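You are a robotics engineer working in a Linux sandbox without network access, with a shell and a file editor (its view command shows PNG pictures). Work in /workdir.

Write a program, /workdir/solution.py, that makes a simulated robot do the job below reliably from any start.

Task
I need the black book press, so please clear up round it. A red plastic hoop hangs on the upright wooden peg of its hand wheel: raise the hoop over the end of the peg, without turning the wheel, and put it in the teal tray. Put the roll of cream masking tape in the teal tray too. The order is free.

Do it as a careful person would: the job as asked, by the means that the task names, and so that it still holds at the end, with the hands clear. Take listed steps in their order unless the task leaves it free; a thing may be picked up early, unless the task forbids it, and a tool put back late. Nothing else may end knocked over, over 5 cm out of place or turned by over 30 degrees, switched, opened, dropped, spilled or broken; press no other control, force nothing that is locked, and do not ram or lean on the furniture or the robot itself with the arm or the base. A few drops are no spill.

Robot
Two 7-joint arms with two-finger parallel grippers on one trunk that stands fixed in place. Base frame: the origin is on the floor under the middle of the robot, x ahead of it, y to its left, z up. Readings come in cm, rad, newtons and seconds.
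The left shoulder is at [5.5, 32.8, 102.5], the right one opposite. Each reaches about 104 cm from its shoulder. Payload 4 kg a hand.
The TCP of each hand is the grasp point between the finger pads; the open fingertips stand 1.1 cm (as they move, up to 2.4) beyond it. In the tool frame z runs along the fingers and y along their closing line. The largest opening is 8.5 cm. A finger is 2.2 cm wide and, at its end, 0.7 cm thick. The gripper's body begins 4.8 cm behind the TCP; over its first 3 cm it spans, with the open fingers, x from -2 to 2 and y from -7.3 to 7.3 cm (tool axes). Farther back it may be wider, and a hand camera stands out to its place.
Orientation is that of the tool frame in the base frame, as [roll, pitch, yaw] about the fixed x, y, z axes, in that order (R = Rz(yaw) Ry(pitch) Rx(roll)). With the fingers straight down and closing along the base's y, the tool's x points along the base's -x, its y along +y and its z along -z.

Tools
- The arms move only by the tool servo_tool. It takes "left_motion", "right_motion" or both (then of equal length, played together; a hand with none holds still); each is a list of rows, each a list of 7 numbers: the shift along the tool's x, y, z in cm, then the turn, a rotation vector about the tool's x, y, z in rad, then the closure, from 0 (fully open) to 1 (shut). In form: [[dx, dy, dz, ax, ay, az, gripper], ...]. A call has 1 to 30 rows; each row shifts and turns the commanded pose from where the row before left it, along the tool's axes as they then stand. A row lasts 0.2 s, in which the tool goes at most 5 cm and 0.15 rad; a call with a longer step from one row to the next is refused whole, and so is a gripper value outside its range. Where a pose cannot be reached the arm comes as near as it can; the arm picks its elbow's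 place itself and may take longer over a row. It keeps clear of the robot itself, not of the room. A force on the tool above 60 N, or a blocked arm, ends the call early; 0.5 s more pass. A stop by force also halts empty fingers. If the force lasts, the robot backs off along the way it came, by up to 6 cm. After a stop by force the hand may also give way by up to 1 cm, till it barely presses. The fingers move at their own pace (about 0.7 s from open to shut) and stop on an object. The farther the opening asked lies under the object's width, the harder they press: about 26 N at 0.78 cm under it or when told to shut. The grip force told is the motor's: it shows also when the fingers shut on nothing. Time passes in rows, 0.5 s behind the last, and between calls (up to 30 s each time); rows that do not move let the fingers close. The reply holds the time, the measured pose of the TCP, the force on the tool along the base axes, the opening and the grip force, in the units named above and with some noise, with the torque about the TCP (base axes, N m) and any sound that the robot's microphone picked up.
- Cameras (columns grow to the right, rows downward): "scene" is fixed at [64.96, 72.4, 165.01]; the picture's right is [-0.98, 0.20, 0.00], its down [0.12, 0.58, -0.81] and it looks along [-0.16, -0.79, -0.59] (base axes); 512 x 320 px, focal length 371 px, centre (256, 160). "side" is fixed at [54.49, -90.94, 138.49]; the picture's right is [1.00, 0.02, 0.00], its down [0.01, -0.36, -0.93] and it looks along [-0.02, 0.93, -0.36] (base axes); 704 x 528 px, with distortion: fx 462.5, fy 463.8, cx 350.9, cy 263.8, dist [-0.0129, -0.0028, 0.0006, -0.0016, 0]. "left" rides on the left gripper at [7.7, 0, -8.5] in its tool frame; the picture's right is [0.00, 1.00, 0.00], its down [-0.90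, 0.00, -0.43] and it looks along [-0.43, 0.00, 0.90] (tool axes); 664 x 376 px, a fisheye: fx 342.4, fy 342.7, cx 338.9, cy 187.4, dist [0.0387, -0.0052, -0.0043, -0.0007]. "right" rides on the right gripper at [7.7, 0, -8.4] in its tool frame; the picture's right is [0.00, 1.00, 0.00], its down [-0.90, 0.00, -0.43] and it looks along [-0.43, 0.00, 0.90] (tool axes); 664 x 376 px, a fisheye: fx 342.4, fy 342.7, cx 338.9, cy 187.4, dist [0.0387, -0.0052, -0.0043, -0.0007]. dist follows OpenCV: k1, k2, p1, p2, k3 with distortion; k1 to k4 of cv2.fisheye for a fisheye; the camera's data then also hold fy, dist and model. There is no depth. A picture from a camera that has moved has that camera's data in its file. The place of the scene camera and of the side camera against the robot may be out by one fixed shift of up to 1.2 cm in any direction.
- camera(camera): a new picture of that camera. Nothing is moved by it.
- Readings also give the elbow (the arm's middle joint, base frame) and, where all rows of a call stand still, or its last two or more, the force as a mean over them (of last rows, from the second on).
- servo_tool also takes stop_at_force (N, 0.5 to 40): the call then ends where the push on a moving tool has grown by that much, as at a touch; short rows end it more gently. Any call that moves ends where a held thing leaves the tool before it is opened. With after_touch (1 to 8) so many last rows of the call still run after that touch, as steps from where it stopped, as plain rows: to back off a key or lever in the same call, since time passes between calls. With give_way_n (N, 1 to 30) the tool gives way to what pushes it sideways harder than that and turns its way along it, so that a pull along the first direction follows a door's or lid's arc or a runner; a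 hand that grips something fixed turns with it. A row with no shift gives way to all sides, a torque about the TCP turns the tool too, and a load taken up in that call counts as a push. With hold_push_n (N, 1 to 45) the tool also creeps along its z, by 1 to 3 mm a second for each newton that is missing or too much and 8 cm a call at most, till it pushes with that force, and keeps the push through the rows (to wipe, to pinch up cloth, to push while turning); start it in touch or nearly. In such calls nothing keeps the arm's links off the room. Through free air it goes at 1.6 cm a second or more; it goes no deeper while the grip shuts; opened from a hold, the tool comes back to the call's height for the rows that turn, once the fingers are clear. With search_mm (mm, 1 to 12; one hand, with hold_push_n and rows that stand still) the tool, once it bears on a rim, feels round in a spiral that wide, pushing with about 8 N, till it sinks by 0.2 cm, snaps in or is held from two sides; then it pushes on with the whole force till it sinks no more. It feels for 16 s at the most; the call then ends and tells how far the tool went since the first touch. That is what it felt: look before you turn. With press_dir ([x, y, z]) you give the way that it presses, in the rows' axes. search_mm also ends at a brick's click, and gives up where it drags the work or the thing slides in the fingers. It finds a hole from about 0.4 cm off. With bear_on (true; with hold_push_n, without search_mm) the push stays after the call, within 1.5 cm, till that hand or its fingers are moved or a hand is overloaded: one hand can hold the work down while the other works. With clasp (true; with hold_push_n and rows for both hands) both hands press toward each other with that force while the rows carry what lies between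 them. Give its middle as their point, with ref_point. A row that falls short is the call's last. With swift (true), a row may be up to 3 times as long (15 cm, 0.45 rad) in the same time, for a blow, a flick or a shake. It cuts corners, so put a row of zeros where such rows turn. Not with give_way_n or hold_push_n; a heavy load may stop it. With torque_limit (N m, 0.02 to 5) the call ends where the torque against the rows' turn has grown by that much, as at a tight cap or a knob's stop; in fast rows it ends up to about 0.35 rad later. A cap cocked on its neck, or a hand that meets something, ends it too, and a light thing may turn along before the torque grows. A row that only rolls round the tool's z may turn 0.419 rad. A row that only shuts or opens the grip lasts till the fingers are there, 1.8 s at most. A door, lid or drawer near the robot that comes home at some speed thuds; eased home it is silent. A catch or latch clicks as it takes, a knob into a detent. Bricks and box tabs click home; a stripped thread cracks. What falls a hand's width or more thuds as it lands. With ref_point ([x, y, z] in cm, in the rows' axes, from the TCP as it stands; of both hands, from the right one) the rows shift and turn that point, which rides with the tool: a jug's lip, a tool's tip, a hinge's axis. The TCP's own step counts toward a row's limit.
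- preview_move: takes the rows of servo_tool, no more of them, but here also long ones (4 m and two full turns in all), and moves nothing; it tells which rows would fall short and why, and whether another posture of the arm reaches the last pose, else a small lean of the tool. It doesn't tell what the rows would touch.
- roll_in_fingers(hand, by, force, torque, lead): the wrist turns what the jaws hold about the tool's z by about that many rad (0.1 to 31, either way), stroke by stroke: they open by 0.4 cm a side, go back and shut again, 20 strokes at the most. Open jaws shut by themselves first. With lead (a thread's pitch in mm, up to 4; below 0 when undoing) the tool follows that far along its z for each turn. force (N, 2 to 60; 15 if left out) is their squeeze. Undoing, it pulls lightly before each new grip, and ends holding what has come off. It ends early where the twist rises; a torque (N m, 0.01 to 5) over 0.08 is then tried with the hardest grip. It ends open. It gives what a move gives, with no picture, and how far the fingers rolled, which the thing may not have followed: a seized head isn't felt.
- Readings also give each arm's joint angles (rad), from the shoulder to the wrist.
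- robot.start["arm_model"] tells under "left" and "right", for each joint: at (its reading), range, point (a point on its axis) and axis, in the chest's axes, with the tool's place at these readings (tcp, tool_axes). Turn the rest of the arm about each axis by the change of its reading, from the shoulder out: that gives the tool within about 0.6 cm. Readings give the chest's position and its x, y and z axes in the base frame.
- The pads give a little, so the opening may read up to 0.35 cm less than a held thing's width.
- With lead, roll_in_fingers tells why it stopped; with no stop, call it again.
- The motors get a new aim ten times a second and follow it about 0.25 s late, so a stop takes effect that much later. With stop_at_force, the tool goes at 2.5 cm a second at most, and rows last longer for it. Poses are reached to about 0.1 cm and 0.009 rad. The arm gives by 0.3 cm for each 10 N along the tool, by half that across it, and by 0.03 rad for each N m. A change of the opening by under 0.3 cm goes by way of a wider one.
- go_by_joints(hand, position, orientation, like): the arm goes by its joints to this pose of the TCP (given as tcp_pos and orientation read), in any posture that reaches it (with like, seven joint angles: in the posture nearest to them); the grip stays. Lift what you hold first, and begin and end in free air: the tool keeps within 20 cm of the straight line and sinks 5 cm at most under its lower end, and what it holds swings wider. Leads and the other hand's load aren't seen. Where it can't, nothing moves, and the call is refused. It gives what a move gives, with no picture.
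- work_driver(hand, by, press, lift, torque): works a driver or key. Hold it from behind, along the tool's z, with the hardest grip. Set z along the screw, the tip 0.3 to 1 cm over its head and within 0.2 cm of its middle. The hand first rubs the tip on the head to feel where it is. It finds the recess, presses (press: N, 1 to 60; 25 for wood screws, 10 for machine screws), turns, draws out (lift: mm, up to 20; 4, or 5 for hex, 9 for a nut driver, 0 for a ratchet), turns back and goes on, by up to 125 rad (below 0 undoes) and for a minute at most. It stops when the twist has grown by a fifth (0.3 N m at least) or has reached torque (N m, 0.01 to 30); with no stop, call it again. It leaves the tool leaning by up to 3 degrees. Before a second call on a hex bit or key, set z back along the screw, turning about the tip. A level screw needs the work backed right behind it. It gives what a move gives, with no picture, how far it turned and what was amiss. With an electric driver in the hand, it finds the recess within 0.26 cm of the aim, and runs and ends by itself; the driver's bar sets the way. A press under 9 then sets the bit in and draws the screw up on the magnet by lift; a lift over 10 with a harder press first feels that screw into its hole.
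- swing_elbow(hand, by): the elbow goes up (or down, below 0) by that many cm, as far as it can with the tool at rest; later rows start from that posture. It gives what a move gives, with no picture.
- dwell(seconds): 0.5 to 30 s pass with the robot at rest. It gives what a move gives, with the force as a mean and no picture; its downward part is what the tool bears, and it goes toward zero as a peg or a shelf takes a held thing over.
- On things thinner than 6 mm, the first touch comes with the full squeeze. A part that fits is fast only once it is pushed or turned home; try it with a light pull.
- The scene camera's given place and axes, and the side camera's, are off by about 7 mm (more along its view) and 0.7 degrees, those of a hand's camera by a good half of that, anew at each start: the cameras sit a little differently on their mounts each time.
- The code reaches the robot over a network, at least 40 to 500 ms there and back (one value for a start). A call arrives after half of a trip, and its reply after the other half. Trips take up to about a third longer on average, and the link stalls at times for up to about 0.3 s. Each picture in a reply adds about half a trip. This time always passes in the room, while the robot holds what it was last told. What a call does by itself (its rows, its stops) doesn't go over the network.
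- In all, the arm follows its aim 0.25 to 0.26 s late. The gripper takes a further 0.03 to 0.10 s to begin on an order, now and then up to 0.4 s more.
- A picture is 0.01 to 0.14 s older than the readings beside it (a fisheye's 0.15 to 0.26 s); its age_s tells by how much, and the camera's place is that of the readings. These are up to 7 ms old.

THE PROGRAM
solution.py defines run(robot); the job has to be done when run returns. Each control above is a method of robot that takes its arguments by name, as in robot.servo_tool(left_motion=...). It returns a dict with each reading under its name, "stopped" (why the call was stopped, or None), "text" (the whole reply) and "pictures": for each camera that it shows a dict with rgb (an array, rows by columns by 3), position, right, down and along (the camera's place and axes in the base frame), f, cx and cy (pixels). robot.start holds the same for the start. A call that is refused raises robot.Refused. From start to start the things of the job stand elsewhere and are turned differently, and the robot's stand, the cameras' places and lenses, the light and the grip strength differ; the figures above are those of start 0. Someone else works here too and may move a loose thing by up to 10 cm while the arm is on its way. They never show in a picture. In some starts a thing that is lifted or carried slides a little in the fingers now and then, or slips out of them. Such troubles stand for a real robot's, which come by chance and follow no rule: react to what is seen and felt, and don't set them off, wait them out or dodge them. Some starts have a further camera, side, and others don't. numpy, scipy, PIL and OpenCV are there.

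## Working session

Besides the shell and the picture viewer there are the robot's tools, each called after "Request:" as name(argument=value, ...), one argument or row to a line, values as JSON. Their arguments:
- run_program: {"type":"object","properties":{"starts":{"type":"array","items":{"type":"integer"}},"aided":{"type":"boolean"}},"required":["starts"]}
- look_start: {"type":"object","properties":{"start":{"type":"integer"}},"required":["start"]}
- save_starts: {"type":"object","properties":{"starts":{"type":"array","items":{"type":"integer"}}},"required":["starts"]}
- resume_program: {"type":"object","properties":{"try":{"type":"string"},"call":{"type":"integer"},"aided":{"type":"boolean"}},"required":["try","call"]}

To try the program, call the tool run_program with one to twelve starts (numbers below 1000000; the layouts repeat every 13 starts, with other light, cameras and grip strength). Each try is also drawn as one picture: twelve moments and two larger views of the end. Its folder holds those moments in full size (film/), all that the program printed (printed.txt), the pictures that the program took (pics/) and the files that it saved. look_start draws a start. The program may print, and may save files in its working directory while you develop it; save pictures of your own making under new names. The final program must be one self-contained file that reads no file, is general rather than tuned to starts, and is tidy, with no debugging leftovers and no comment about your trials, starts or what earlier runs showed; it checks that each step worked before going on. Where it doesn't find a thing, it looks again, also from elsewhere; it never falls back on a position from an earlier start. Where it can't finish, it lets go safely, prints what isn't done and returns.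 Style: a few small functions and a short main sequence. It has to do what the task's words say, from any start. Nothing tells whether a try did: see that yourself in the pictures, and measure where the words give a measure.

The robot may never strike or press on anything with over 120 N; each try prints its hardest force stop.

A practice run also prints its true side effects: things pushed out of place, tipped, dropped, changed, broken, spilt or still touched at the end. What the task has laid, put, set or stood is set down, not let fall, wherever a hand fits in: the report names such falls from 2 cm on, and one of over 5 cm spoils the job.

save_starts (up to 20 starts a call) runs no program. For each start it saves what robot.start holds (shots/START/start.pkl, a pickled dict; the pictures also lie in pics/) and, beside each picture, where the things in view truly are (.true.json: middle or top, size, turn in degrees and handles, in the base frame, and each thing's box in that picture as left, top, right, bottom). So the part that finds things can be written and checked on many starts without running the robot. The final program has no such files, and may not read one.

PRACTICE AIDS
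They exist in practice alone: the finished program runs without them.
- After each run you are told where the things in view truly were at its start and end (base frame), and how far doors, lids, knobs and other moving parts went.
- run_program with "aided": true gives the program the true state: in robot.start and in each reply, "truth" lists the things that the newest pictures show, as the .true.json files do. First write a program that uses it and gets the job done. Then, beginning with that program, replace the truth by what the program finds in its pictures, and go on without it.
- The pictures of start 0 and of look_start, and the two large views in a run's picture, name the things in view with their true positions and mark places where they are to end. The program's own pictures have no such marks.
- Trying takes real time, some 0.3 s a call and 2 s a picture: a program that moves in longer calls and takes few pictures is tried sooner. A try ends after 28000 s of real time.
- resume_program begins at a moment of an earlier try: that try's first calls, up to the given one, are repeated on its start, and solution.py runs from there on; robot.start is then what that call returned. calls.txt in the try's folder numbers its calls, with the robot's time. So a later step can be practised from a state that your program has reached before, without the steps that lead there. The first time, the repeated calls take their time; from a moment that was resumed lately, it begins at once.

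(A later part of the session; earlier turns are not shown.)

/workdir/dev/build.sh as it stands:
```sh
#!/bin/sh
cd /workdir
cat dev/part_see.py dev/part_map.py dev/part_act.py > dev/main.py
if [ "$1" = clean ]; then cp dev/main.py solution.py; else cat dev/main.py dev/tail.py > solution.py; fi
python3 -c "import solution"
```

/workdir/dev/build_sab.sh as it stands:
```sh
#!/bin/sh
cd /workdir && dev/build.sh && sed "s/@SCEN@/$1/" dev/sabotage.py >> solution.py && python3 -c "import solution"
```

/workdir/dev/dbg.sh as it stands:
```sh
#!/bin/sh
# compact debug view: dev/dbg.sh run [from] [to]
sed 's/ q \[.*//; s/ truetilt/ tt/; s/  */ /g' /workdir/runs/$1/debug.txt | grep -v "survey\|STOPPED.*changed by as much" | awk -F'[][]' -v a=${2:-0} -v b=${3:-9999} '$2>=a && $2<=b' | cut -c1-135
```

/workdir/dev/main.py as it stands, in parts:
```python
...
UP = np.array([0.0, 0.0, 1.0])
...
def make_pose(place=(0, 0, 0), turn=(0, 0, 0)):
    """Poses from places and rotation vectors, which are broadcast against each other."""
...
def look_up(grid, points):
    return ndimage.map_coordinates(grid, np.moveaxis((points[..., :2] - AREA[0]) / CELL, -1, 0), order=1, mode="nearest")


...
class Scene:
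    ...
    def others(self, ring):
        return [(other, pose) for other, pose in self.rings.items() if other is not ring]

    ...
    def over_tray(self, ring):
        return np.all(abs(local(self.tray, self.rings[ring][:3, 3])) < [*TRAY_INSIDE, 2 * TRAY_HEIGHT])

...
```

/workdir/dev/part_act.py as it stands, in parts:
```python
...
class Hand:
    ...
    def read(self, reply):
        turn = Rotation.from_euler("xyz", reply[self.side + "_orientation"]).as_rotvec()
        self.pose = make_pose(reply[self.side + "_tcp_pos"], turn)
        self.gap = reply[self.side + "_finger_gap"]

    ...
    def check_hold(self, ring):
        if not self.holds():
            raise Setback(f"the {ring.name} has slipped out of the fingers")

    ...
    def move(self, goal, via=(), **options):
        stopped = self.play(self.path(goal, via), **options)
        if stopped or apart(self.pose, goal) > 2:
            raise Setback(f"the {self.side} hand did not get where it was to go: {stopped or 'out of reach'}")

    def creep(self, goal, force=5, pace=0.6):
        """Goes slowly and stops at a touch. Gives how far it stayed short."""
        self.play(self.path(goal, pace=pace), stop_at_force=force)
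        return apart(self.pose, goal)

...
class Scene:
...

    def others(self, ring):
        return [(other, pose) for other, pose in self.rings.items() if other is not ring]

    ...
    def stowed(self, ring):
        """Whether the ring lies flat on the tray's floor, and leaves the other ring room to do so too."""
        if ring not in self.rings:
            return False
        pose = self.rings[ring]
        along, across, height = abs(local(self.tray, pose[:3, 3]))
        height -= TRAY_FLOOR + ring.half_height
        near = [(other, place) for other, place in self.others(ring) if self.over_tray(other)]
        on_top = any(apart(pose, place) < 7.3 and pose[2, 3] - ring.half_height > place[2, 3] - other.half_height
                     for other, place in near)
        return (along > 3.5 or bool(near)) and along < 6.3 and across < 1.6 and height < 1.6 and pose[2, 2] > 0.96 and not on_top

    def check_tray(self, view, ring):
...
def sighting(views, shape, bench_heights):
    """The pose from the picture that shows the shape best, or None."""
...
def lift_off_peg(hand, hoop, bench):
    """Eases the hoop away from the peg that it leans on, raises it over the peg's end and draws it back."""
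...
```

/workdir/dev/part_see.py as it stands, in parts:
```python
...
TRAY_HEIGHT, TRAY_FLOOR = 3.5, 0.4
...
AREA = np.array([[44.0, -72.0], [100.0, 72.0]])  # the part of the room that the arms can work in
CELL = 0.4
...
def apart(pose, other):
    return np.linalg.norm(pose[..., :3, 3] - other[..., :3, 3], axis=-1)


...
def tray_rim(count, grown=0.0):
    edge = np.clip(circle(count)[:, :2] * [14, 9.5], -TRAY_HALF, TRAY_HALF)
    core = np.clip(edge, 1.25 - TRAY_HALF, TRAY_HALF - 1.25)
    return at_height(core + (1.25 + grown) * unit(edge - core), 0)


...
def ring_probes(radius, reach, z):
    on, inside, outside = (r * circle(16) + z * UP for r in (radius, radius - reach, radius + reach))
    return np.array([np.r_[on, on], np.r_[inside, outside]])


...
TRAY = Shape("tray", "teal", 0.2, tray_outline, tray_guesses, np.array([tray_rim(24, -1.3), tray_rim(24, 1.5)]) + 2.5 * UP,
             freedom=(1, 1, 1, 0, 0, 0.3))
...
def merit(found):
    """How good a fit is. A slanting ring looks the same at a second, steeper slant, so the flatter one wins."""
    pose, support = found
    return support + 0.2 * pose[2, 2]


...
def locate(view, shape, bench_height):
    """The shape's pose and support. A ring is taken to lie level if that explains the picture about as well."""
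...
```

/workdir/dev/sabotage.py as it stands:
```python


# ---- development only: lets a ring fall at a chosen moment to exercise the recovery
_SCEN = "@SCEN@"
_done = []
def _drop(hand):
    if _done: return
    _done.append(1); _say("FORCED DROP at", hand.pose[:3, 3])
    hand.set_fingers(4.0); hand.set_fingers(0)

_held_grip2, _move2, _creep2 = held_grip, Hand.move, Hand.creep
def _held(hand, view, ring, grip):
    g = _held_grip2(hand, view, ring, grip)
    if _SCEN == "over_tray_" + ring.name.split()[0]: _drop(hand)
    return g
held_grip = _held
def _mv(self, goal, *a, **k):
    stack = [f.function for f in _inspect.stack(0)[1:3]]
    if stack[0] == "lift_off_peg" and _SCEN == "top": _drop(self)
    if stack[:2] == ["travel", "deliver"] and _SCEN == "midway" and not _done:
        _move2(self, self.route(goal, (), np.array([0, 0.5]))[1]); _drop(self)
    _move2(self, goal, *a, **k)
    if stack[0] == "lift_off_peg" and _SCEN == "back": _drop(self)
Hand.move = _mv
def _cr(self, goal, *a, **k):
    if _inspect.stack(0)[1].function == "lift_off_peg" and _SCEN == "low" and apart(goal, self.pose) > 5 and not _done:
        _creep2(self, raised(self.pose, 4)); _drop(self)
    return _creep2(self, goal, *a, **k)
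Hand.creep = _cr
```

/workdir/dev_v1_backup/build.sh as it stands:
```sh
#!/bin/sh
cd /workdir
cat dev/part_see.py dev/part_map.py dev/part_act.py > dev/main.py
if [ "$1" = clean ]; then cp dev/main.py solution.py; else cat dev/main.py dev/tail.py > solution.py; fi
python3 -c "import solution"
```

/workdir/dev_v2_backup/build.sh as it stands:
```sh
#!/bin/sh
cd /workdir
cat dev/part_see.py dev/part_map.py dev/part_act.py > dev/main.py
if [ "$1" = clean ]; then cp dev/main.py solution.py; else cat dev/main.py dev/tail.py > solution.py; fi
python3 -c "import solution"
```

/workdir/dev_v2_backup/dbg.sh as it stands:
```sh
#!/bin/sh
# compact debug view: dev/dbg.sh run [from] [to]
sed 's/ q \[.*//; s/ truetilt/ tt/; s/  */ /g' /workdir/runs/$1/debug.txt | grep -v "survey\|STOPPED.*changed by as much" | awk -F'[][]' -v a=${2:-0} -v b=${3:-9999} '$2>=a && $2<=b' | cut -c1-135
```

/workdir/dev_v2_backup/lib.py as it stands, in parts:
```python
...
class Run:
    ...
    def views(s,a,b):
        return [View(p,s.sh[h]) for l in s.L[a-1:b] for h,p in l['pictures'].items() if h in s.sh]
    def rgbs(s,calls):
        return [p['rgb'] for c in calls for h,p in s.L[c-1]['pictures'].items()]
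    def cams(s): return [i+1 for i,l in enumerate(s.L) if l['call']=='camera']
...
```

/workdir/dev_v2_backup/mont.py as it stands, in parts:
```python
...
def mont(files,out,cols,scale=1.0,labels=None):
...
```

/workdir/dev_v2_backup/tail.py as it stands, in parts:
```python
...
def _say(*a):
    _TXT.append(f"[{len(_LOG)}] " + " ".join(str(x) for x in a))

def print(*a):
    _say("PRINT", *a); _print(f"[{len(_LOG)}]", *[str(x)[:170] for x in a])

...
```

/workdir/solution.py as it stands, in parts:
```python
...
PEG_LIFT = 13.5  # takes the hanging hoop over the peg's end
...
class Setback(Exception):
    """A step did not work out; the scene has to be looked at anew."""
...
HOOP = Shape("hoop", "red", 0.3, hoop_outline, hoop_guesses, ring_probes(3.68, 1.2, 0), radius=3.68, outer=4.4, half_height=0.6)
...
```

```bash
cd /workdir && for s in 26 27 31; do dev/dbg.sh 014_start$s 45 62; echo; done; dev/dbg.sh 014_start33 45 108; cd dev; python3 - <<'EOF'
from lib import *
ims=[];lab=[]
for s in (26,27,31,33):
    R=Run(f'014_start{s}'); c=[x for x in R.cams() if x>50][0]
    ims+=R.rgbs([c]); lab.append(f'{s} {c}')
c=[x for x in R.cams() if 76<x<86 or 94<x<102]; print(c)
ims+=R.rgbs(c); lab+=c
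mont(ims,'m1.png',2,0.8,lab)
EOF
```

```text
[49] PLAN hoop 6.8 right tcp [64.21 -0.53 89.08] z [ 0.23 -0.27 -0.94] x [-0.89 0.33 -0.31] relay [54.8 4.8] front 47.6
[53] see hoop: 1.00 at [63.37 -3.99 87.67] tilt 16 err [ 0.07 0.31 -0.03] tt 16
[55] creep right to [64.3 -0.07 89.17] short 0.05 gap 2.8
[59] held hoop: 0.80 at [ 57.4 -32.59 93.48] tilt 4 err [ 0.2 0.11 -0.12] tt 4
[59] gap 1.37 tips in ring [ 3.52 -0.48 0.15] z [ 0.06 -0.48 -0.88]
[59] see tray: 0.55 at [ 59.53 -28.71 85.89] tilt 0 err [ 0.23 0.19 -0.06] tt 0
[61] creep right to [ 60.59 -30.92 89.94] short 0.05 gap 1.37

[49] PLAN hoop 0.4 right tcp [ 61.46 -18.53 89.05] z [ 0.17 0.04 -0.98] x [0.96 0.2 0.17] relay [76.8 6.8] front 52.4
[52] see hoop: 0.96 at [ 62.4 -22.07 86.99] tilt 0 err [ 0. 0.03 -0.01] tt 0
[54] creep right to [ 61.33 -18.53 88.79] short 0.22 gap 2.73
[58] held hoop: 0.75 at [ 62.69 -23.94 93.42] tilt 0 err [ 0.09 0.06 -0.08] tt 0
[58] gap 1.4 tips in ring [ 3.56 -0.18 -0.34] z [-0. -0.18 -0.98]
[58] see tray: 0.75 at [ 63.69 -19.28 85.83] tilt 0 err [ 0.09 0.02 -0.12] tt 0
[60] creep right to [ 61.75 -20.42 89.68] short 0.20 gap 1.37
[62] creep right to [ 61.94 -20.36 86.97] short 2.00 gap 1.37

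[49] PLAN hoop 275.4 right tcp [ 68.03 -15.07 92.14] z [-0.13 0.38 -0.92] x [-0.72 -0.67 -0.18] relay [59.6 30.4] front 52.0
[53] see hoop: 1.00 at [ 70.7 -17.13 88.55] tilt 28 err [ 0.3 -0.23 0.05] tt 151
[55] creep right to [ 68.41 -15.63 91.88] short 0.06 gap 2.78
[61] held hoop: 0.79 at [ 61.66 -20.41 93.66] tilt 1 err [ 0.16 -0.21 0.06] tt 178
[61] gap 1.3 tips in ring [ 3.76 -0.54 -0.01] z [-0.04 -0.54 -0.84]
[61] see tray: 0.52 at [ 61.59 -16.63 86.13] tilt 0 err [-0.21 -0.43 0.18] tt 0

[49] PLAN hoop 16.8 right tcp [ 70.89 -14.17 88.8 ] z [ 0.52 0.04 -0.85] x [-0.85 0.12 -0.52] relay [60.4 2.4] front 52.4
[53] see hoop: 0.89 at [ 72.07 -10.64 87.91] tilt 23 err [ 0.07 -0.34 0.01] tt 158
[55] creep right to [ 70.73 -14.27 89.28] short 0.11 gap 2.88
[60] held hoop: 0.74 at [ 59.49 -38.77 93.73] tilt 1 err [-0.11 0.03 -0.07] tt 179
[60] gap 1.42 tips in ring [ 3.57 0.14 -0.57] z [ 0.01 0.14 -0.99]
[60] see tray: 0.65 at [ 58.45 -34.59 85.72] tilt 0 err [-0.35 -0.09 -0.23] tt 0
[62] creep right to [ 58.05 -35.79 89.55] short 0.05 gap 1.42
[64] creep right to [ 58.04 -35.77 86.97] short 1.98 gap 1.42
[66] creep right to [ 58.67 -35.5 93.89] short 0.08 gap 1.94
[67] creep right to [ 58.64 -35.45 98.07] short 0.11 gap 1.94
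[76] PLAN tape roll 11.8 left tcp [75.22 21.98 88.9 ] z [ 0.43 -0.31 -0.85] x [ 0.69 -0.5 0.53] relay [60.4 2. ] front 52.4
[79] see tape roll: 0.97 at [78.06 24.14 86.86] tilt 0 err [ 0.06 -0.16 -0.14] tt 0
[81] creep left to [75.31 21.94 88.35] short 2.52 gap 2.82
[84] creep left to [72.09 24.2 94.75] short 0.04 gap 3.36
[85] creep left to [72.08 24.17 98.1 ] short 0.14 gap 3.36
[86] PRINT Looking again: the fingers met something on their way to the tape roll.
[94] PLAN tape roll 8.7 right tcp [69.6 22.83 88.76] z [ 0.22 0.48 -0.85] x [-0.34 -0.77 -0.53] relay [60.4 2.4] front 52.4
[97] see tape roll: 0.99 at [73.07 22.18 86.96] tilt 0 err [-0.03 -0.22 -0.04] tt 0
[99] creep right to [69.59 22.71 88.45] short 0.21 gap 2.8
[103] held tape roll: 0.75 at [ 58.25 -29.85 93.76] tilt 8 err [-0.05 0.05 -0.14] tt 8
[103] gap 1.45 tips in ring [ 3.41 -0.4 -0.03] z [-0. -0.4 -0.92]
[103] see tray: 0.33 at [ 58.52 -32.84 85.83] tilt 0 err [-0.28 1.66 -0.12] tt 0
[103] see hoop: 0.43 at [ 58.88 -39.01 86.89] tilt 0 err [-0.22 0.09 -0.11] tt 180
[105] creep right to [ 56.65 -33.07 90.14] short 0.07 gap 1.42
[107] creep right to [ 56.67 -33.13 87. ] short 2.57 gap 1.42
[79, 97]
```

View /workdir/dev/m1.png

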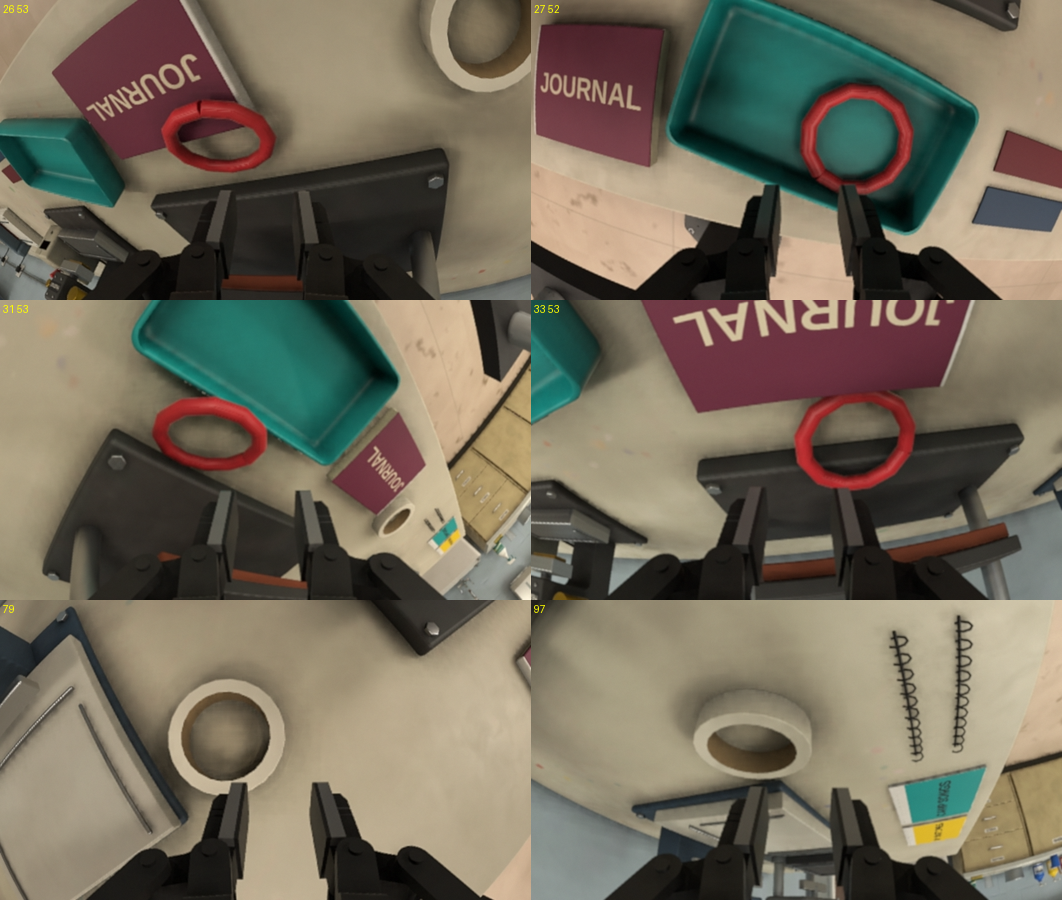

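```bash
cd /workdir && cat >> dev/sabotage.py <<'EOF'
_deliver2 = deliver
def _dl(plan, ring, scene, relay):
    if _SCEN == "tray":
        rnd = np.random.default_rng(int(scene.tray[0, 3] * 1000) % 100000)
        for _ in range(100):
            a = rnd.uniform(0, 6.3); d = rnd.uniform(4, 10) * np.array([np.cos(a), np.sin(a), 0])
            if look_up(scene.bench.to_machine, (scene.tray[:3, 3] + d)[None])[0] > 6: break
        for other, pose in scene.others(ring):
            if scene.over_tray(other): scene.rings[other] = make_pose(d) @ pose
        scene.tray = make_pose(d) @ scene.tray @ make_pose(turn=rnd.uniform(-0.3, 0.3) * UP)
        _say("BELIEF SHIFTED", d)
    return _deliver2(plan, ring, scene, relay)
deliver = _dl
EOF
dev/build_sab.sh tray
```

```text
(no output)
```

Request:
run_program(
  starts=[39,41,47,50],
  aided=true,
)

```text
start 39: the program ran to its end; ended at 209 s after 81 calls; force stops 0; side effects: none; picture: runs/015_start39/film.png
truly, at the start (base frame, cm): plastic hoop middle [69.6, -3.0, 111.2], turned 90.0 degrees; finished tray top [59.3, -28.9, 86.4], turned 71.0 degrees; masking tape roll middle [59.7, 15.0, 87.0], turned 70.0 degrees; binding wire middle [53.8, 28.2, 86.5], turned -90.0 degrees; binding wire middle [57.3, 28.2, 86.5], turned -90.0 degrees; finished tray middle [59.3, -28.9, 87.7], turned 71.0 degrees; song page block middle [55.3, 47.2, 86.2], turned -90.0 degrees; leather bookmark middle [53.8, -52.8, 86.1], turned -90.0 degrees; leather bookmark middle [59.3, -52.8, 86.1], turned -90.0 degrees; glued journal middle [57.3, -8.8, 86.7], turned -90.0 degrees; sketch page block middle [55.3, 64.2, 86.2], turned -90.0 degrees
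truly, at the end (base frame, cm): plastic hoop middle [57.6, -33.3, 87.0], turned -20.0 degrees; finished tray top [59.3, -28.9, 86.4], turned 71.0 degrees; masking tape roll middle [60.9, -24.8, 87.4], turned 91.0 degrees; song page block middle [55.3, 47.2, 86.2], turned -90.0 degrees; leather bookmark middle [53.8, -52.8, 86.1], turned -90.0 degrees; binding wire middle [53.8, 28.2, 86.5], turned -90.0 degrees; hot foil stamper lever middle [82.4, -47.0, 116.9], turned to -0.0 degrees (shut 0.0, open 70.0); binding wire middle [57.3, 28.2, 86.5], turned -90.0 degrees; finished tray middle [59.3, -28.9, 87.7], turned 71.0 degrees; leather bookmark middle [59.3, -52.8, 86.1], turned -90.0 degrees; wire closer lever middle [85.1, 45.0, 114.8], turned to -0.0 degrees (shut 0.0, open 60.0); sketch page block middle [55.3, 64.2, 86.2], turned -90.0 degrees; hot foil stamper ram middle [79.3, -47.0, 95.3], slid to 0.0 (shut 0.0, open 3.4); wire closer ram middle [82.3, 45.0, 95.9], slid to 0.0 (shut 0.0, open 3.2)
truly, parts that move: wire closer lever turns from 0 (shut) to 60 (open) degrees: -0 at the start, -0 to -0 on the way, -0 at the end; wire closer ram slides from 0 (shut) to 32 (open) mm: 0 at the start, 0 to 0 on the way, 0 at the end; hot foil stamper lever turns from 0 (shut) to 70 (open) degrees: -0 at the start, -0 to -0 on the way, -0 at the end; hot foil stamper ram slides from 0 (shut) to 34 (open) mm: 0 at the start, 0 to 0 on the way, 0 at the end; book press crank wheel turns from 0 (shut) to 1080 (open) degrees: 0 at the start, 0 to 0 on the way, 0 at the end; book press platen slides from 0 (shut) to 59 (open) mm: 0 at the start, 0 to 0 on the way, 0 at the end; book press rubber pad slides from 0 (shut) to 12 (open) mm: -0 at the start, -0 to -0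 on the way, -0 at the end; hot foil stamper power switch turns from -25 (shut) to 25 (open) degrees: -25 at the start, -25 to -25 on the way, -25 at the end

start 41: the program ran to its end; ended at 266 s after 82 calls; force stops 0; side effects: none; picture: runs/015_start41/film.png
truly, at the start (base frame, cm): plastic hoop middle [74.6, -3.0, 111.2], turned 90.0 degrees; finished tray top [63.0, -11.1, 86.4], turned 90.0 degrees; masking tape roll middle [84.8, 29.7, 87.0], turned -28.0 degrees; leather bookmark middle [58.8, -32.1, 86.1], turned -90.0 degrees; binding wire middle [58.8, 48.9, 86.5], turned -90.0 degrees; leather bookmark middle [64.3, -32.1, 86.1], turned -90.0 degrees; binding wire middle [62.3, 48.9, 86.5], turned -90.0 degrees; glued journal middle [62.3, 11.9, 86.7], turned -90.0 degrees; finished tray middle [63.0, -11.1, 87.7], turned 90.0 degrees
truly, at the end (base frame, cm): plastic hoop middle [63.1, -15.7, 87.0], turned 9.0 degrees; finished tray top [63.0, -11.1, 86.4], turned 90.0 degrees; masking tape roll middle [63.0, -6.5, 87.4], turned -31.0 degrees; binding wire middle [58.8, 48.9, 86.5], turned -90.0 degrees; leather bookmark middle [58.8, -32.1, 86.1], turned -90.0 degrees; binding wire middle [62.3, 48.9, 86.5], turned -90.0 degrees; leather bookmark middle [64.3, -32.1, 86.1], turned -90.0 degrees; hot foil stamper lever middle [87.4, -47.0, 116.9], turned to -0.0 degrees (shut 0.0, open 70.0)
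truly, parts that move: hot foil stamper lever turns from 0 (shut) to 70 (open) degrees: -0 at the start, -0 to -0 on the way, -0 at the end; book press crank wheel turns from 0 (shut) to 1080 (open) degrees: 0 at the start, 0 to 0 on the way, 0 at the end; wire closer lever turns from 0 (shut) to 60 (open) degrees: -0 at the start, -0 to -0 on the way, -0 at the end; book press platen slides from 0 (shut) to 59 (open) mm: 0 at the start, 0 to 0 on the way, 0 at the end; book press rubber pad slides from 0 (shut) to 12 (open) mm: -0 at the start, -0 to -0 on the way, -0 at the end; hot foil stamper ram slides from 0 (shut) to 34 (open) mm: 0 at the start, 0 to 0 on the way, 0 at the end; wire closer ram slides from 0 (shut) to 32 (open) mm: 0 at the start, 0 to 0 on the way, 0 at the end

start 47: the program ran to its end; ended at 222 s after 82 calls; force stops 0; side effects: none; picture: runs/015_start47/film.png
truly, at the start (base frame, cm): plastic hoop middle [69.6, -3.0, 111.2], turned 90.0 degrees; finished tray top [56.4, -13.7, 86.4], turned 20.0 degrees; masking tape roll middle [70.7, 18.0, 87.0], turned 147.0 degrees; leather bookmark middle [53.8, -35.9, 86.1], turned -90.0 degrees; binding wire middle [53.8, 45.1, 86.5], turned -90.0 degrees; leather bookmark middle [59.3, -35.9, 86.1], turned -90.0 degrees; binding wire middle [57.3, 45.1, 86.5], turned -90.0 degrees; finished tray middle [56.4, -13.7, 87.7], turned 20.0 degrees; glued journal middle [57.3, 8.1, 86.7], turned -90.0 degrees; song page block middle [55.3, 64.1, 86.2], turned -90.0 degrees
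truly, at the end (base frame, cm): plastic hoop middle [60.7, -11.9, 87.0], turned 76.0 degrees; finished tray top [56.4, -13.7, 86.4], turned 20.0 degrees; masking tape roll middle [52.0, -15.4, 87.4], turned 77.0 degrees; binding wire middle [53.8, 45.1, 86.5], turned -90.0 degrees; leather bookmark middle [53.8, -35.9, 86.1], turned -90.0 degrees; binding wire middle [57.3, 45.1, 86.5], turned -90.0 degrees; leather bookmark middle [59.3, -35.9, 86.1], turned -90.0 degrees; hot foil stamper lever middle [82.4, -47.0, 116.9], turned to -0.0 degrees (shut 0.0, open 70.0); wire closer lever middle [85.1, 45.0, 114.8], turned to -0.0 degrees (shut 0.0, open 60.0); song page block middle [55.3, 64.1, 86.2], turned -90.0 degrees; hot foil stamper ram middle [79.3, -47.0, 95.3], slid to 0.0 (shut 0.0, open 3.4); wire closer ram middle [82.3, 45.0, 95.9], slid to 0.0 (shut 0.0, open 3.2)
truly, parts that move: wire closer lever turns from 0 (shut) to 60 (open) degrees: -0 at the start, -0 to -0 on the way, -0 at the end; wire closer ram slides from 0 (shut) to 32 (open) mm: 0 at the start, 0 to 0 on the way, 0 at the end; hot foil stamper lever turns from 0 (shut) to 70 (open) degrees: -0 at the start, -0 to -0 on the way, -0 at the end; hot foil stamper ram slides from 0 (shut) to 34 (open) mm: 0 at the start, 0 to 0 on the way, 0 at the end; book press crank wheel turns from 0 (shut) to 1080 (open) degrees: 0 at the start, 0 to 0 on the way, 0 at the end; book press platen slides from 0 (shut) to 59 (open) mm: 0 at the start, 0 to 0 on the way, 0 at the end; book press rubber pad slides from 0 (shut) to 12 (open) mm: -0 at the start, -0 to -0 on the way, -0 at the end

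start 50: the program ran to its end; ended at 328 s after 105 calls; force stops 0; side effects: none; picture: runs/015_start50/film.png
truly, at the start (base frame, cm): plastic hoop middle [69.6, -3.0, 111.2], turned 90.0 degrees; finished tray top [72.3, -24.6, 86.4], turned -10.0 degrees; masking tape roll middle [77.8, 25.0, 87.0], turned 6.0 degrees; leather bookmark middle [53.8, -32.9, 86.1], turned -90.0 degrees; binding wire middle [53.8, 48.1, 86.5], turned -90.0 degrees; leather bookmark middle [59.3, -32.9, 86.1], turned -90.0 degrees; binding wire middle [57.3, 48.1, 86.5], turned -90.0 degrees; glued journal middle [57.3, 11.1, 86.7], turned -90.0 degrees; finished tray middle [72.3, -24.6, 87.7], turned -10.0 degrees
truly, at the end (base frame, cm): plastic hoop middle [67.7, -23.7, 87.0], turned -96.0 degrees; finished tray top [72.4, -24.6, 86.4], turned -10.0 degrees; masking tape roll middle [76.9, -25.4, 87.4], turned -5.0 degrees; binding wire middle [53.8, 48.1, 86.5], turned -90.0 degrees; binding wire middle [57.3, 48.1, 86.5], turned -90.0 degrees; leather bookmark middle [53.8, -32.9, 86.1], turned -90.0 degrees; hot foil stamper lever middle [82.4, -47.0, 116.9], turned to -0.0 degrees (shut 0.0, open 70.0); leather bookmark middle [59.3, -32.9, 86.1], turned -90.0 degrees; wire closer lever middle [85.1, 45.0, 114.8], turned to -0.0 degrees (shut 0.0, open 60.0); hot foil stamper ram middle [79.3, -47.0, 95.3], slid to 0.0 (shut 0.0, open 3.4); song page block middle [55.3, 67.1, 86.2], turned -90.0 degrees; wire closer ram middle [82.3, 45.0, 95.9], slid to 0.0 (shut 0.0, open 3.2)
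truly, parts that move: wire closer lever turns from 0 (shut) to 60 (open) degrees: -0 at the start, -0 to -0 on the way, -0 at the end; wire closer ram slides from 0 (shut) to 32 (open) mm: 0 at the start, 0 to 0 on the way, 0 at the end; hot foil stamper lever turns from 0 (shut) to 70 (open) degrees: -0 at the start, -0 to -0 on the way, -0 at the end; hot foil stamper ram slides from 0 (shut) to 34 (open) mm: 0 at the start, 0 to 0 on the way, 0 at the end; book press crank wheel turns from 0 (shut) to 1080 (open) degrees: 0 at the start, 0 to 0 on the way, 0 at the end; book press platen slides from 0 (shut) to 59 (open) mm: 0 at the start, 0 to 0 on the way, 0 at the end; book press rubber pad slides from 0 (shut) to 12 (open) mm: -0 at the start, -0 to -0 on the way, -0 at the end; hot foil stamper power switch turns from -25 (shut) to 25 (open) degrees: -25 at the start, -25 to -25 on the way, -25 at the end
[64] Looking again: the fingers did not get hold of the tape roll.
```

```bash
cd /workdir && dev/build.sh clean && awk 'length>120 {print FILENAME":"FNR": "length": "$0}' dev/part_*.py; python3 -m pyflakes solution.py 2>&1 | head; wc solution.py
```

```text
dev/part_act.py:141: 125:                 found = {ring: sighting(views[unread:], ring, [self.tray[2, 3]]) for ring in RINGS if ring not in self.rings}
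dev/part_act.py:169: 129:         return (along > 3.5 or bool(near)) and along < 6.3 and across < 1.6 and height < 1.6 and pose[2, 2] > 0.96 and not on_top
dev/part_act.py:173: 122:         tray, support = max(fit(view, TRAY, self.tray), locate(view, TRAY, self.bench.height), key=lambda found: found[1])
dev/part_act.py:201: 124:                  [(2, 4, -3), (-2, 4, -3), (2, 6.4, -8), (-2, 6.4, -8), (8.6, 1.5, -8), (10.3, 1.5, -11), (9.5, 4.5, -14.5),
dev/part_act.py:202: 134:                   (-5.7, 1.5, -8.5), (0, 4.7, -16), (3.5, 3.5, -20), (-3.5, 3.5, -20), (4.7, 0, -25), (-4.7, 0, -25), (0, 5.5, -25)]])
dev/part_map.py:11: 121:     return ndimage.map_coordinates(grid, np.moveaxis((points[..., :2] - AREA[0]) / CELL, -1, 0), order=1, mode="nearest")
dev/part_map.py:23: 125:     plain = (ndimage.gaussian_gradient_magnitude(np.log(light), 0.8) < 0.035) & (light > 0.5) & (np.ptp(tint, axis=-1) < 0.5)
dev/part_see.py:170: 128: HOOP = Shape("hoop", "red", 0.3, hoop_outline, hoop_guesses, ring_probes(3.68, 1.2, 0), radius=3.68, outer=4.4, half_height=0.6)
dev/part_see.py:171: 133: TAPE = Shape("tape roll", "cream", 0.1, tape_outline, tape_guesses, ring_probes(3.55, 1.15, 1), radius=3.4, outer=4.2, half_height=1)
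dev/part_see.py:174: 123: TRAY = Shape("tray", "teal", 0.2, tray_outline, tray_guesses, np.array([tray_rim(24, -1.3), tray_rim(24, 1.5)]) + 2.5 * UP,
python3.13: No module named pyflakes
  772  4673 37123 solution.py
```

```bash
cd /workdir && python3 - <<'EOF'
def sub(path, old, new):
    s=open(path).read()
    assert s.count(old)==1, (path, old, s.count(old))
    open(path,'w').write(s.replace(old,new))
S='dev/part_see.py'; A='dev/part_act.py'; M='dev/part_map.py'
sub(A,'''                found = {ring: sighting(views[unread:], ring, [self.tray[2, 3]]) for ring in RINGS if ring not in self.rings}
                self.rings.update({ring: pose for ring, pose in found.items() if pose is not None})
                unread = len(views)
''','''                self.find_rings(views[unread:])
                unread = len(views)
''')
sub(A,'''    def others(self, ring):''','''    def find_rings(self, views):
        for ring in (ring for ring in RINGS if ring not in self.rings):
            pose = sighting(views, ring, [self.tray[2, 3]])
            if pose is not None:
                self.rings[ring] = pose

    def others(self, ring):''')
sub(A,'''        height -= TRAY_FLOOR + ring.half_height
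        near = [(other, place) for other, place in self.others(ring) if self.over_tray(other)]
        on_top = any(apart(pose, place) < 7.3 and pose[2, 3] - ring.half_height > place[2, 3] - other.half_height
                     for other, place in near)
        return (along > 3.5 or bool(near)) and along < 6.3 and across < 1.6 and height < 1.6 and pose[2, 2] > 0.96 and not on_top
''','''        flat = height < TRAY_FLOOR + ring.half_height + 1.6 and pose[2, 2] > 0.96
        near = [(other, place) for other, place in self.others(ring) if self.over_tray(other)]
        on_top = any(apart(pose, place) < 7.3 and pose[2, 3] - ring.half_height > place[2, 3] - other.half_height
                     for other, place in near)
        return along < 6.3 and across < 1.6 and flat and not on_top and (along > 3.5 or bool(near))
''')
sub(A,'''locate(view, TRAY, self.bench.height), key=lambda found: found[1])''','''locate(view, TRAY, self.bench.height), key=support_of)''')
sub(A,''', key=support_of)''',''', key=merit)''')
sub(S,'''    return support + 0.2 * pose[2, 2]
''','''    return 0 if pose is None else support + 0.2 * pose[2, 2]
''')
sub(A,'''                 [(2, 4, -3), (-2, 4, -3), (2, 6.4, -8), (-2, 6.4, -8), (8.6, 1.5, -8), (10.3, 1.5, -11), (9.5, 4.5, -14.5),
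                  (-5.7, 1.5, -8.5), (0, 4.7, -16), (3.5, 3.5, -20), (-3.5, 3.5, -20), (4.7, 0, -25), (-4.7, 0, -25), (0, 5.5, -25)]])''',
'''                 [(2, 4, -3), (-2, 4, -3), (2, 6.4, -8), (-2, 6.4, -8), (8.6, 1.5, -8), (10.3, 1.5, -11),
                  (9.5, 4.5, -14.5), (-5.7, 1.5, -8.5), (0, 4.7, -16), (3.5, 3.5, -20), (-3.5, 3.5, -20),
                  (4.7, 0, -25), (-4.7, 0, -25), (0, 5.5, -25)]])''')
sub(M,'''    return ndimage.map_coordinates(grid, np.moveaxis((points[..., :2] - AREA[0]) / CELL, -1, 0), order=1, mode="nearest")''',
'''    cells = np.moveaxis((points[..., :2] - AREA[0]) / CELL, -1, 0)
    return ndimage.map_coordinates(grid, cells, order=1, mode="nearest")''')
sub(M,'''    plain = (ndimage.gaussian_gradient_magnitude(np.log(light), 0.8) < 0.035) & (light > 0.5) & (np.ptp(tint, axis=-1) < 0.5)
    plain = ndimage.binary_opening(plain, iterations=2)''','''    even = ndimage.gaussian_gradient_magnitude(np.log(light), 0.8) < 0.035
    plain = ndimage.binary_opening(even & (light > 0.5) & (np.ptp(tint, axis=-1) < 0.5), iterations=2)''')
sub(S,'''ring_probes(3.68, 1.2, 0), radius=3.68,''','''ring_probes(3.68, 1.2, 0),
             radius=3.68,''')
sub(S,'''ring_probes(3.55, 1.15, 1), radius=3.4,''','''ring_probes(3.55, 1.15, 1),
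             radius=3.4,''')
sub(S,'''tray_guesses, np.array([tray_rim(24, -1.3), tray_rim(24, 1.5)]) + 2.5 * UP,
             freedom=(1, 1, 1, 0, 0, 0.3))''','''tray_guesses,
             np.array([tray_rim(24, -1.3), tray_rim(24, 1.5)]) + 2.5 * UP, freedom=(1, 1, 1, 0, 0, 0.3))''')
EOF
dev/build.sh clean && awk 'length>120 {print FILENAME":"FNR": "length": "$0}' solution.py; python3 - <<'EOF'
import ast,re
src=open('/workdir/solution.py').read(); tree=ast.parse(src)
names=[n.name for n in ast.walk(tree) if isinstance(n,(ast.FunctionDef,ast.ClassDef))]
for n in tree.body:
    if isinstance(n,ast.Assign):
        for t in n.targets: names+=[x.id for x in ast.walk(t) if isinstance(x,ast.Name)]
    if isinstance(n,(ast.Import,ast.ImportFrom)): names+=[a.asname or a.name for a in n.names]
print('used once only:',[n for n in set(names) if len(re.findall(r'\b'+n+r'\b',src))<2])
EOF
sed -n '/^# The job/,$p' solution.py
```

```text
used once only: []
# The job

def pick(plan, ring, scene):
    """Looks at the ring from close by, pinches its wall and lifts it clear."""
    hand, planned = plan.hand, plan.pose @ np.linalg.inv(plan.grip)
    hand.asked_gap = PICK_GAP
    travel(hand, backed(plan.pose, 8), scene.bench)
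    seen, support = locate(hand.look(), ring, scene.bench.height)
    if support < 0.45 or apart(seen, planned) > 2.5 or seen[:3, 2] @ planned[:3, 2] < 0.9:
        raise Setback(f"the {ring.name} is not where it was seen")
    goal = facing(seen, seen[:3, 3] + planned[:3, 0]) @ plan.grip
    hand.move(backed(goal, 4))
    if hand.creep(backed(goal, -0.15), force=4) > 0.75:
        raise Setback(f"the fingers met something on their way to the {ring.name}")
    hand.set_fingers(0)
    if not hand.holds():
        raise Setback(f"the fingers did not get hold of the {ring.name}")
    if scene.on_wheel(ring):
        lift_off_peg(hand, seen, scene.bench)
    else:
        hand.move(raised(hand.pose, HOVER))


def lift_off_peg(hand, hoop, bench):
    """Eases the hoop away from the peg that it leans on, raises it over the peg's end and draws it back."""
    uphill = -hoop[:3, 2] * [1, 1, 0]
    for shift in (0.85 * uphill + 0.8 * UP, (PEG_LIFT - 0.8) * UP):
        if hand.creep(make_pose(shift) @ hand.pose) > 1:
            raise Setback("the hoop did not come up freely")
        hand.check_hold(HOOP)
    hand.move(make_pose([-11, 0, 0]) @ hand.pose)


def held_grip(hand, view, ring, grip):
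    """The grip as it is now: the ring may have slid or swung between the pads."""
    hand.check_hold(ring)
    shape, random, pinch = HELD[ring], np.random.default_rng(0), make_pose([ring.radius, 0, 0])
    slides = make_pose(random.normal(0, [0.15, 0.5, 0.5], (3000, 3)), random.normal(0, shape.freedom[3:], (3000, 3)))
    pose, support = best_fit(view, shape, hand.pose @ np.linalg.inv(grip) @ pinch @ slides @ np.linalg.inv(pinch))
    if support < 0.48:
        return grip
    return np.linalg.inv(facing(pose, apply(hand.pose, [(FINGERTIP - 1) * UP])[0])) @ hand.pose


def deliver(plan, ring, scene, relay):
    """Brings the held ring down to just over its place, checking tray and grip on the way."""
    hand, grip, checked, height = plan.hand, plan.grip, False, HOVER
    for _ in range(10):
        poses, cost, in_tray = set_down_options(hand, ring, grip, scene, relay)
        best = np.argmin(cost + (2 if checked else 0.1) * abs(hand.spin(poses) - hand.spin(hand.pose)))
        goal = poses[best]
        if checked and apart(raised(goal, HOVER), hand.pose) < 1.2:
            hand.move(raised(goal, HOVER - 1))
            short = hand.creep(raised(goal, 0.8), force=4)
            hand.check_hold(ring)
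            if short < 0.3:
                return
            hand.creep(raised(hand.pose, HOVER - 2))
        travel(hand, raised(goal, height), scene.bench)
        view = hand.look()
        grip = held_grip(hand, view, ring, grip)
        checked = not in_tray[best] or scene.check_tray(view, ring)
        height = HOVER if checked else min(height + 7, 3 * HOVER)
    raise Setback(f"the {ring.name} could not be brought to its place")


def let_go(hand, bench):
    """Lowers whatever the hand holds until it is borne, opens a little and backs away."""
    hand.set_fingers(hand.asked_gap)
    if hand.holds():
        hand.creep(raised(hand.pose, bench.height + FINGERTIP - 1.5 - hand.pose[2, 3]), force=4, pace=0.25)
    hand.set_fingers(max(hand.gap + 0.5, RELEASE_GAP))
    hand.creep(backed(hand.pose, 5))
    hand.creep(raised(hand.pose, np.clip(bench.height + 12 - hand.pose[2, 3], 1, 6)))


def stow(ring, scene, hands):
    """Moves the ring into the tray or, if no hand reaches both, to where the other hand can take it on."""
    for other, pose in scene.others(ring):
        if scene.on_wheel(other):
            to_other = np.linalg.norm(CELLS - pose[:2, 3], axis=-1) - other.outer
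            np.minimum(scene.bench.to_machine, to_other, out=scene.bench.to_machine)
    relay = relay_place(ring, scene, hands)
    plan = plan_pick(ring, scene, hands, relay)
    if plan.cost > HOPELESS:
        raise Setback(f"no hand can get at the {ring.name}")
    for hand in hands:
        if hand is not plan.hand:
            hand.move(hand.rest_pose())
    try:
        pick(plan, ring, scene)
        deliver(plan, ring, scene, relay)
    finally:
        let_go(plan.hand, scene.bench)
        travel(plan.hand, plan.hand.lookout(), scene.bench)


def clear_up(robot, hands):
    """Looks and stows, over and over, until both rings were set down and are seen in the tray. Gives those left."""
    undone, set_down, turns = RINGS, set(), Counter()
    for _ in range(ROUNDS):
        try:
            scene = Scene(hands)
            undone = [ring for ring in RINGS if not (ring in set_down and scene.stowed(ring))]
            if not undone:
                break
            ring = min(undone, key=lambda ring: (ring not in scene.rings, turns[ring] // 3))
            turns[ring] += 1
            if ring not in scene.rings:
                raise Setback(f"the {ring.name} is not to be seen")
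            set_down.discard(ring)
            stow(ring, scene, hands)
            set_down.add(ring)
        except (Setback, robot.Refused) as setback:
            print(f"Looking again: {setback}.")
    return undone


def run(robot):
    hands, undone = [Hand(robot, "left"), Hand(robot, "right")], RINGS
    try:
        for hand in hands:
            hand.get_ready()
        undone = clear_up(robot, hands)
        for hand in hands:
            hand.creep(hand.rest_pose(), force=20, pace=4)
    except (Setback, robot.Refused) as setback:
        print(f"Stopping: {setback}.")
    for ring in undone:
        print(f"Not done: the {ring.name} is not known to be set down in the tray.")
```

```bash
cd /workdir && python3 - <<'EOF'
def sub(path, old, new):
    s=open(path).read()
    assert s.count(old)==1, (path, old, s.count(old))
    open(path,'w').write(s.replace(old,new))
A='dev/part_act.py'
sub(A,'lift_off_peg(hand, seen, scene.bench)','lift_off_peg(hand, seen)')
sub(A,'def lift_off_peg(hand, hoop, bench):','def lift_off_peg(hand, hoop):')
sub(A,'''(PEG_LIFT - 0.8) * UP):
        if hand.creep(make_pose(shift) @ hand.pose) > 1:
            raise Setback("the hoop did not come up freely")
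        hand.check_hold(HOOP)
    hand.move(make_pose([-11, 0, 0]) @ hand.pose)
''','''(PEG_LIFT - 0.8) * UP, [-11, 0, 0]):
        if hand.creep(make_pose(shift) @ hand.pose) > 1:
            raise Setback("the hoop did not come off freely")
        hand.check_hold(HOOP)
''')
EOF
dev/build.sh clean && md5sum solution.py && tail -5 solution.py
```

```text
e9f7f71195c90587448291d59235066e  solution.py
            hand.creep(hand.rest_pose(), force=20, pace=4)
    except (Setback, robot.Refused) as setback:
        print(f"Stopping: {setback}.")
    for ring in undone:
        print(f"Not done: the {ring.name} is not known to be set down in the tray.")
```

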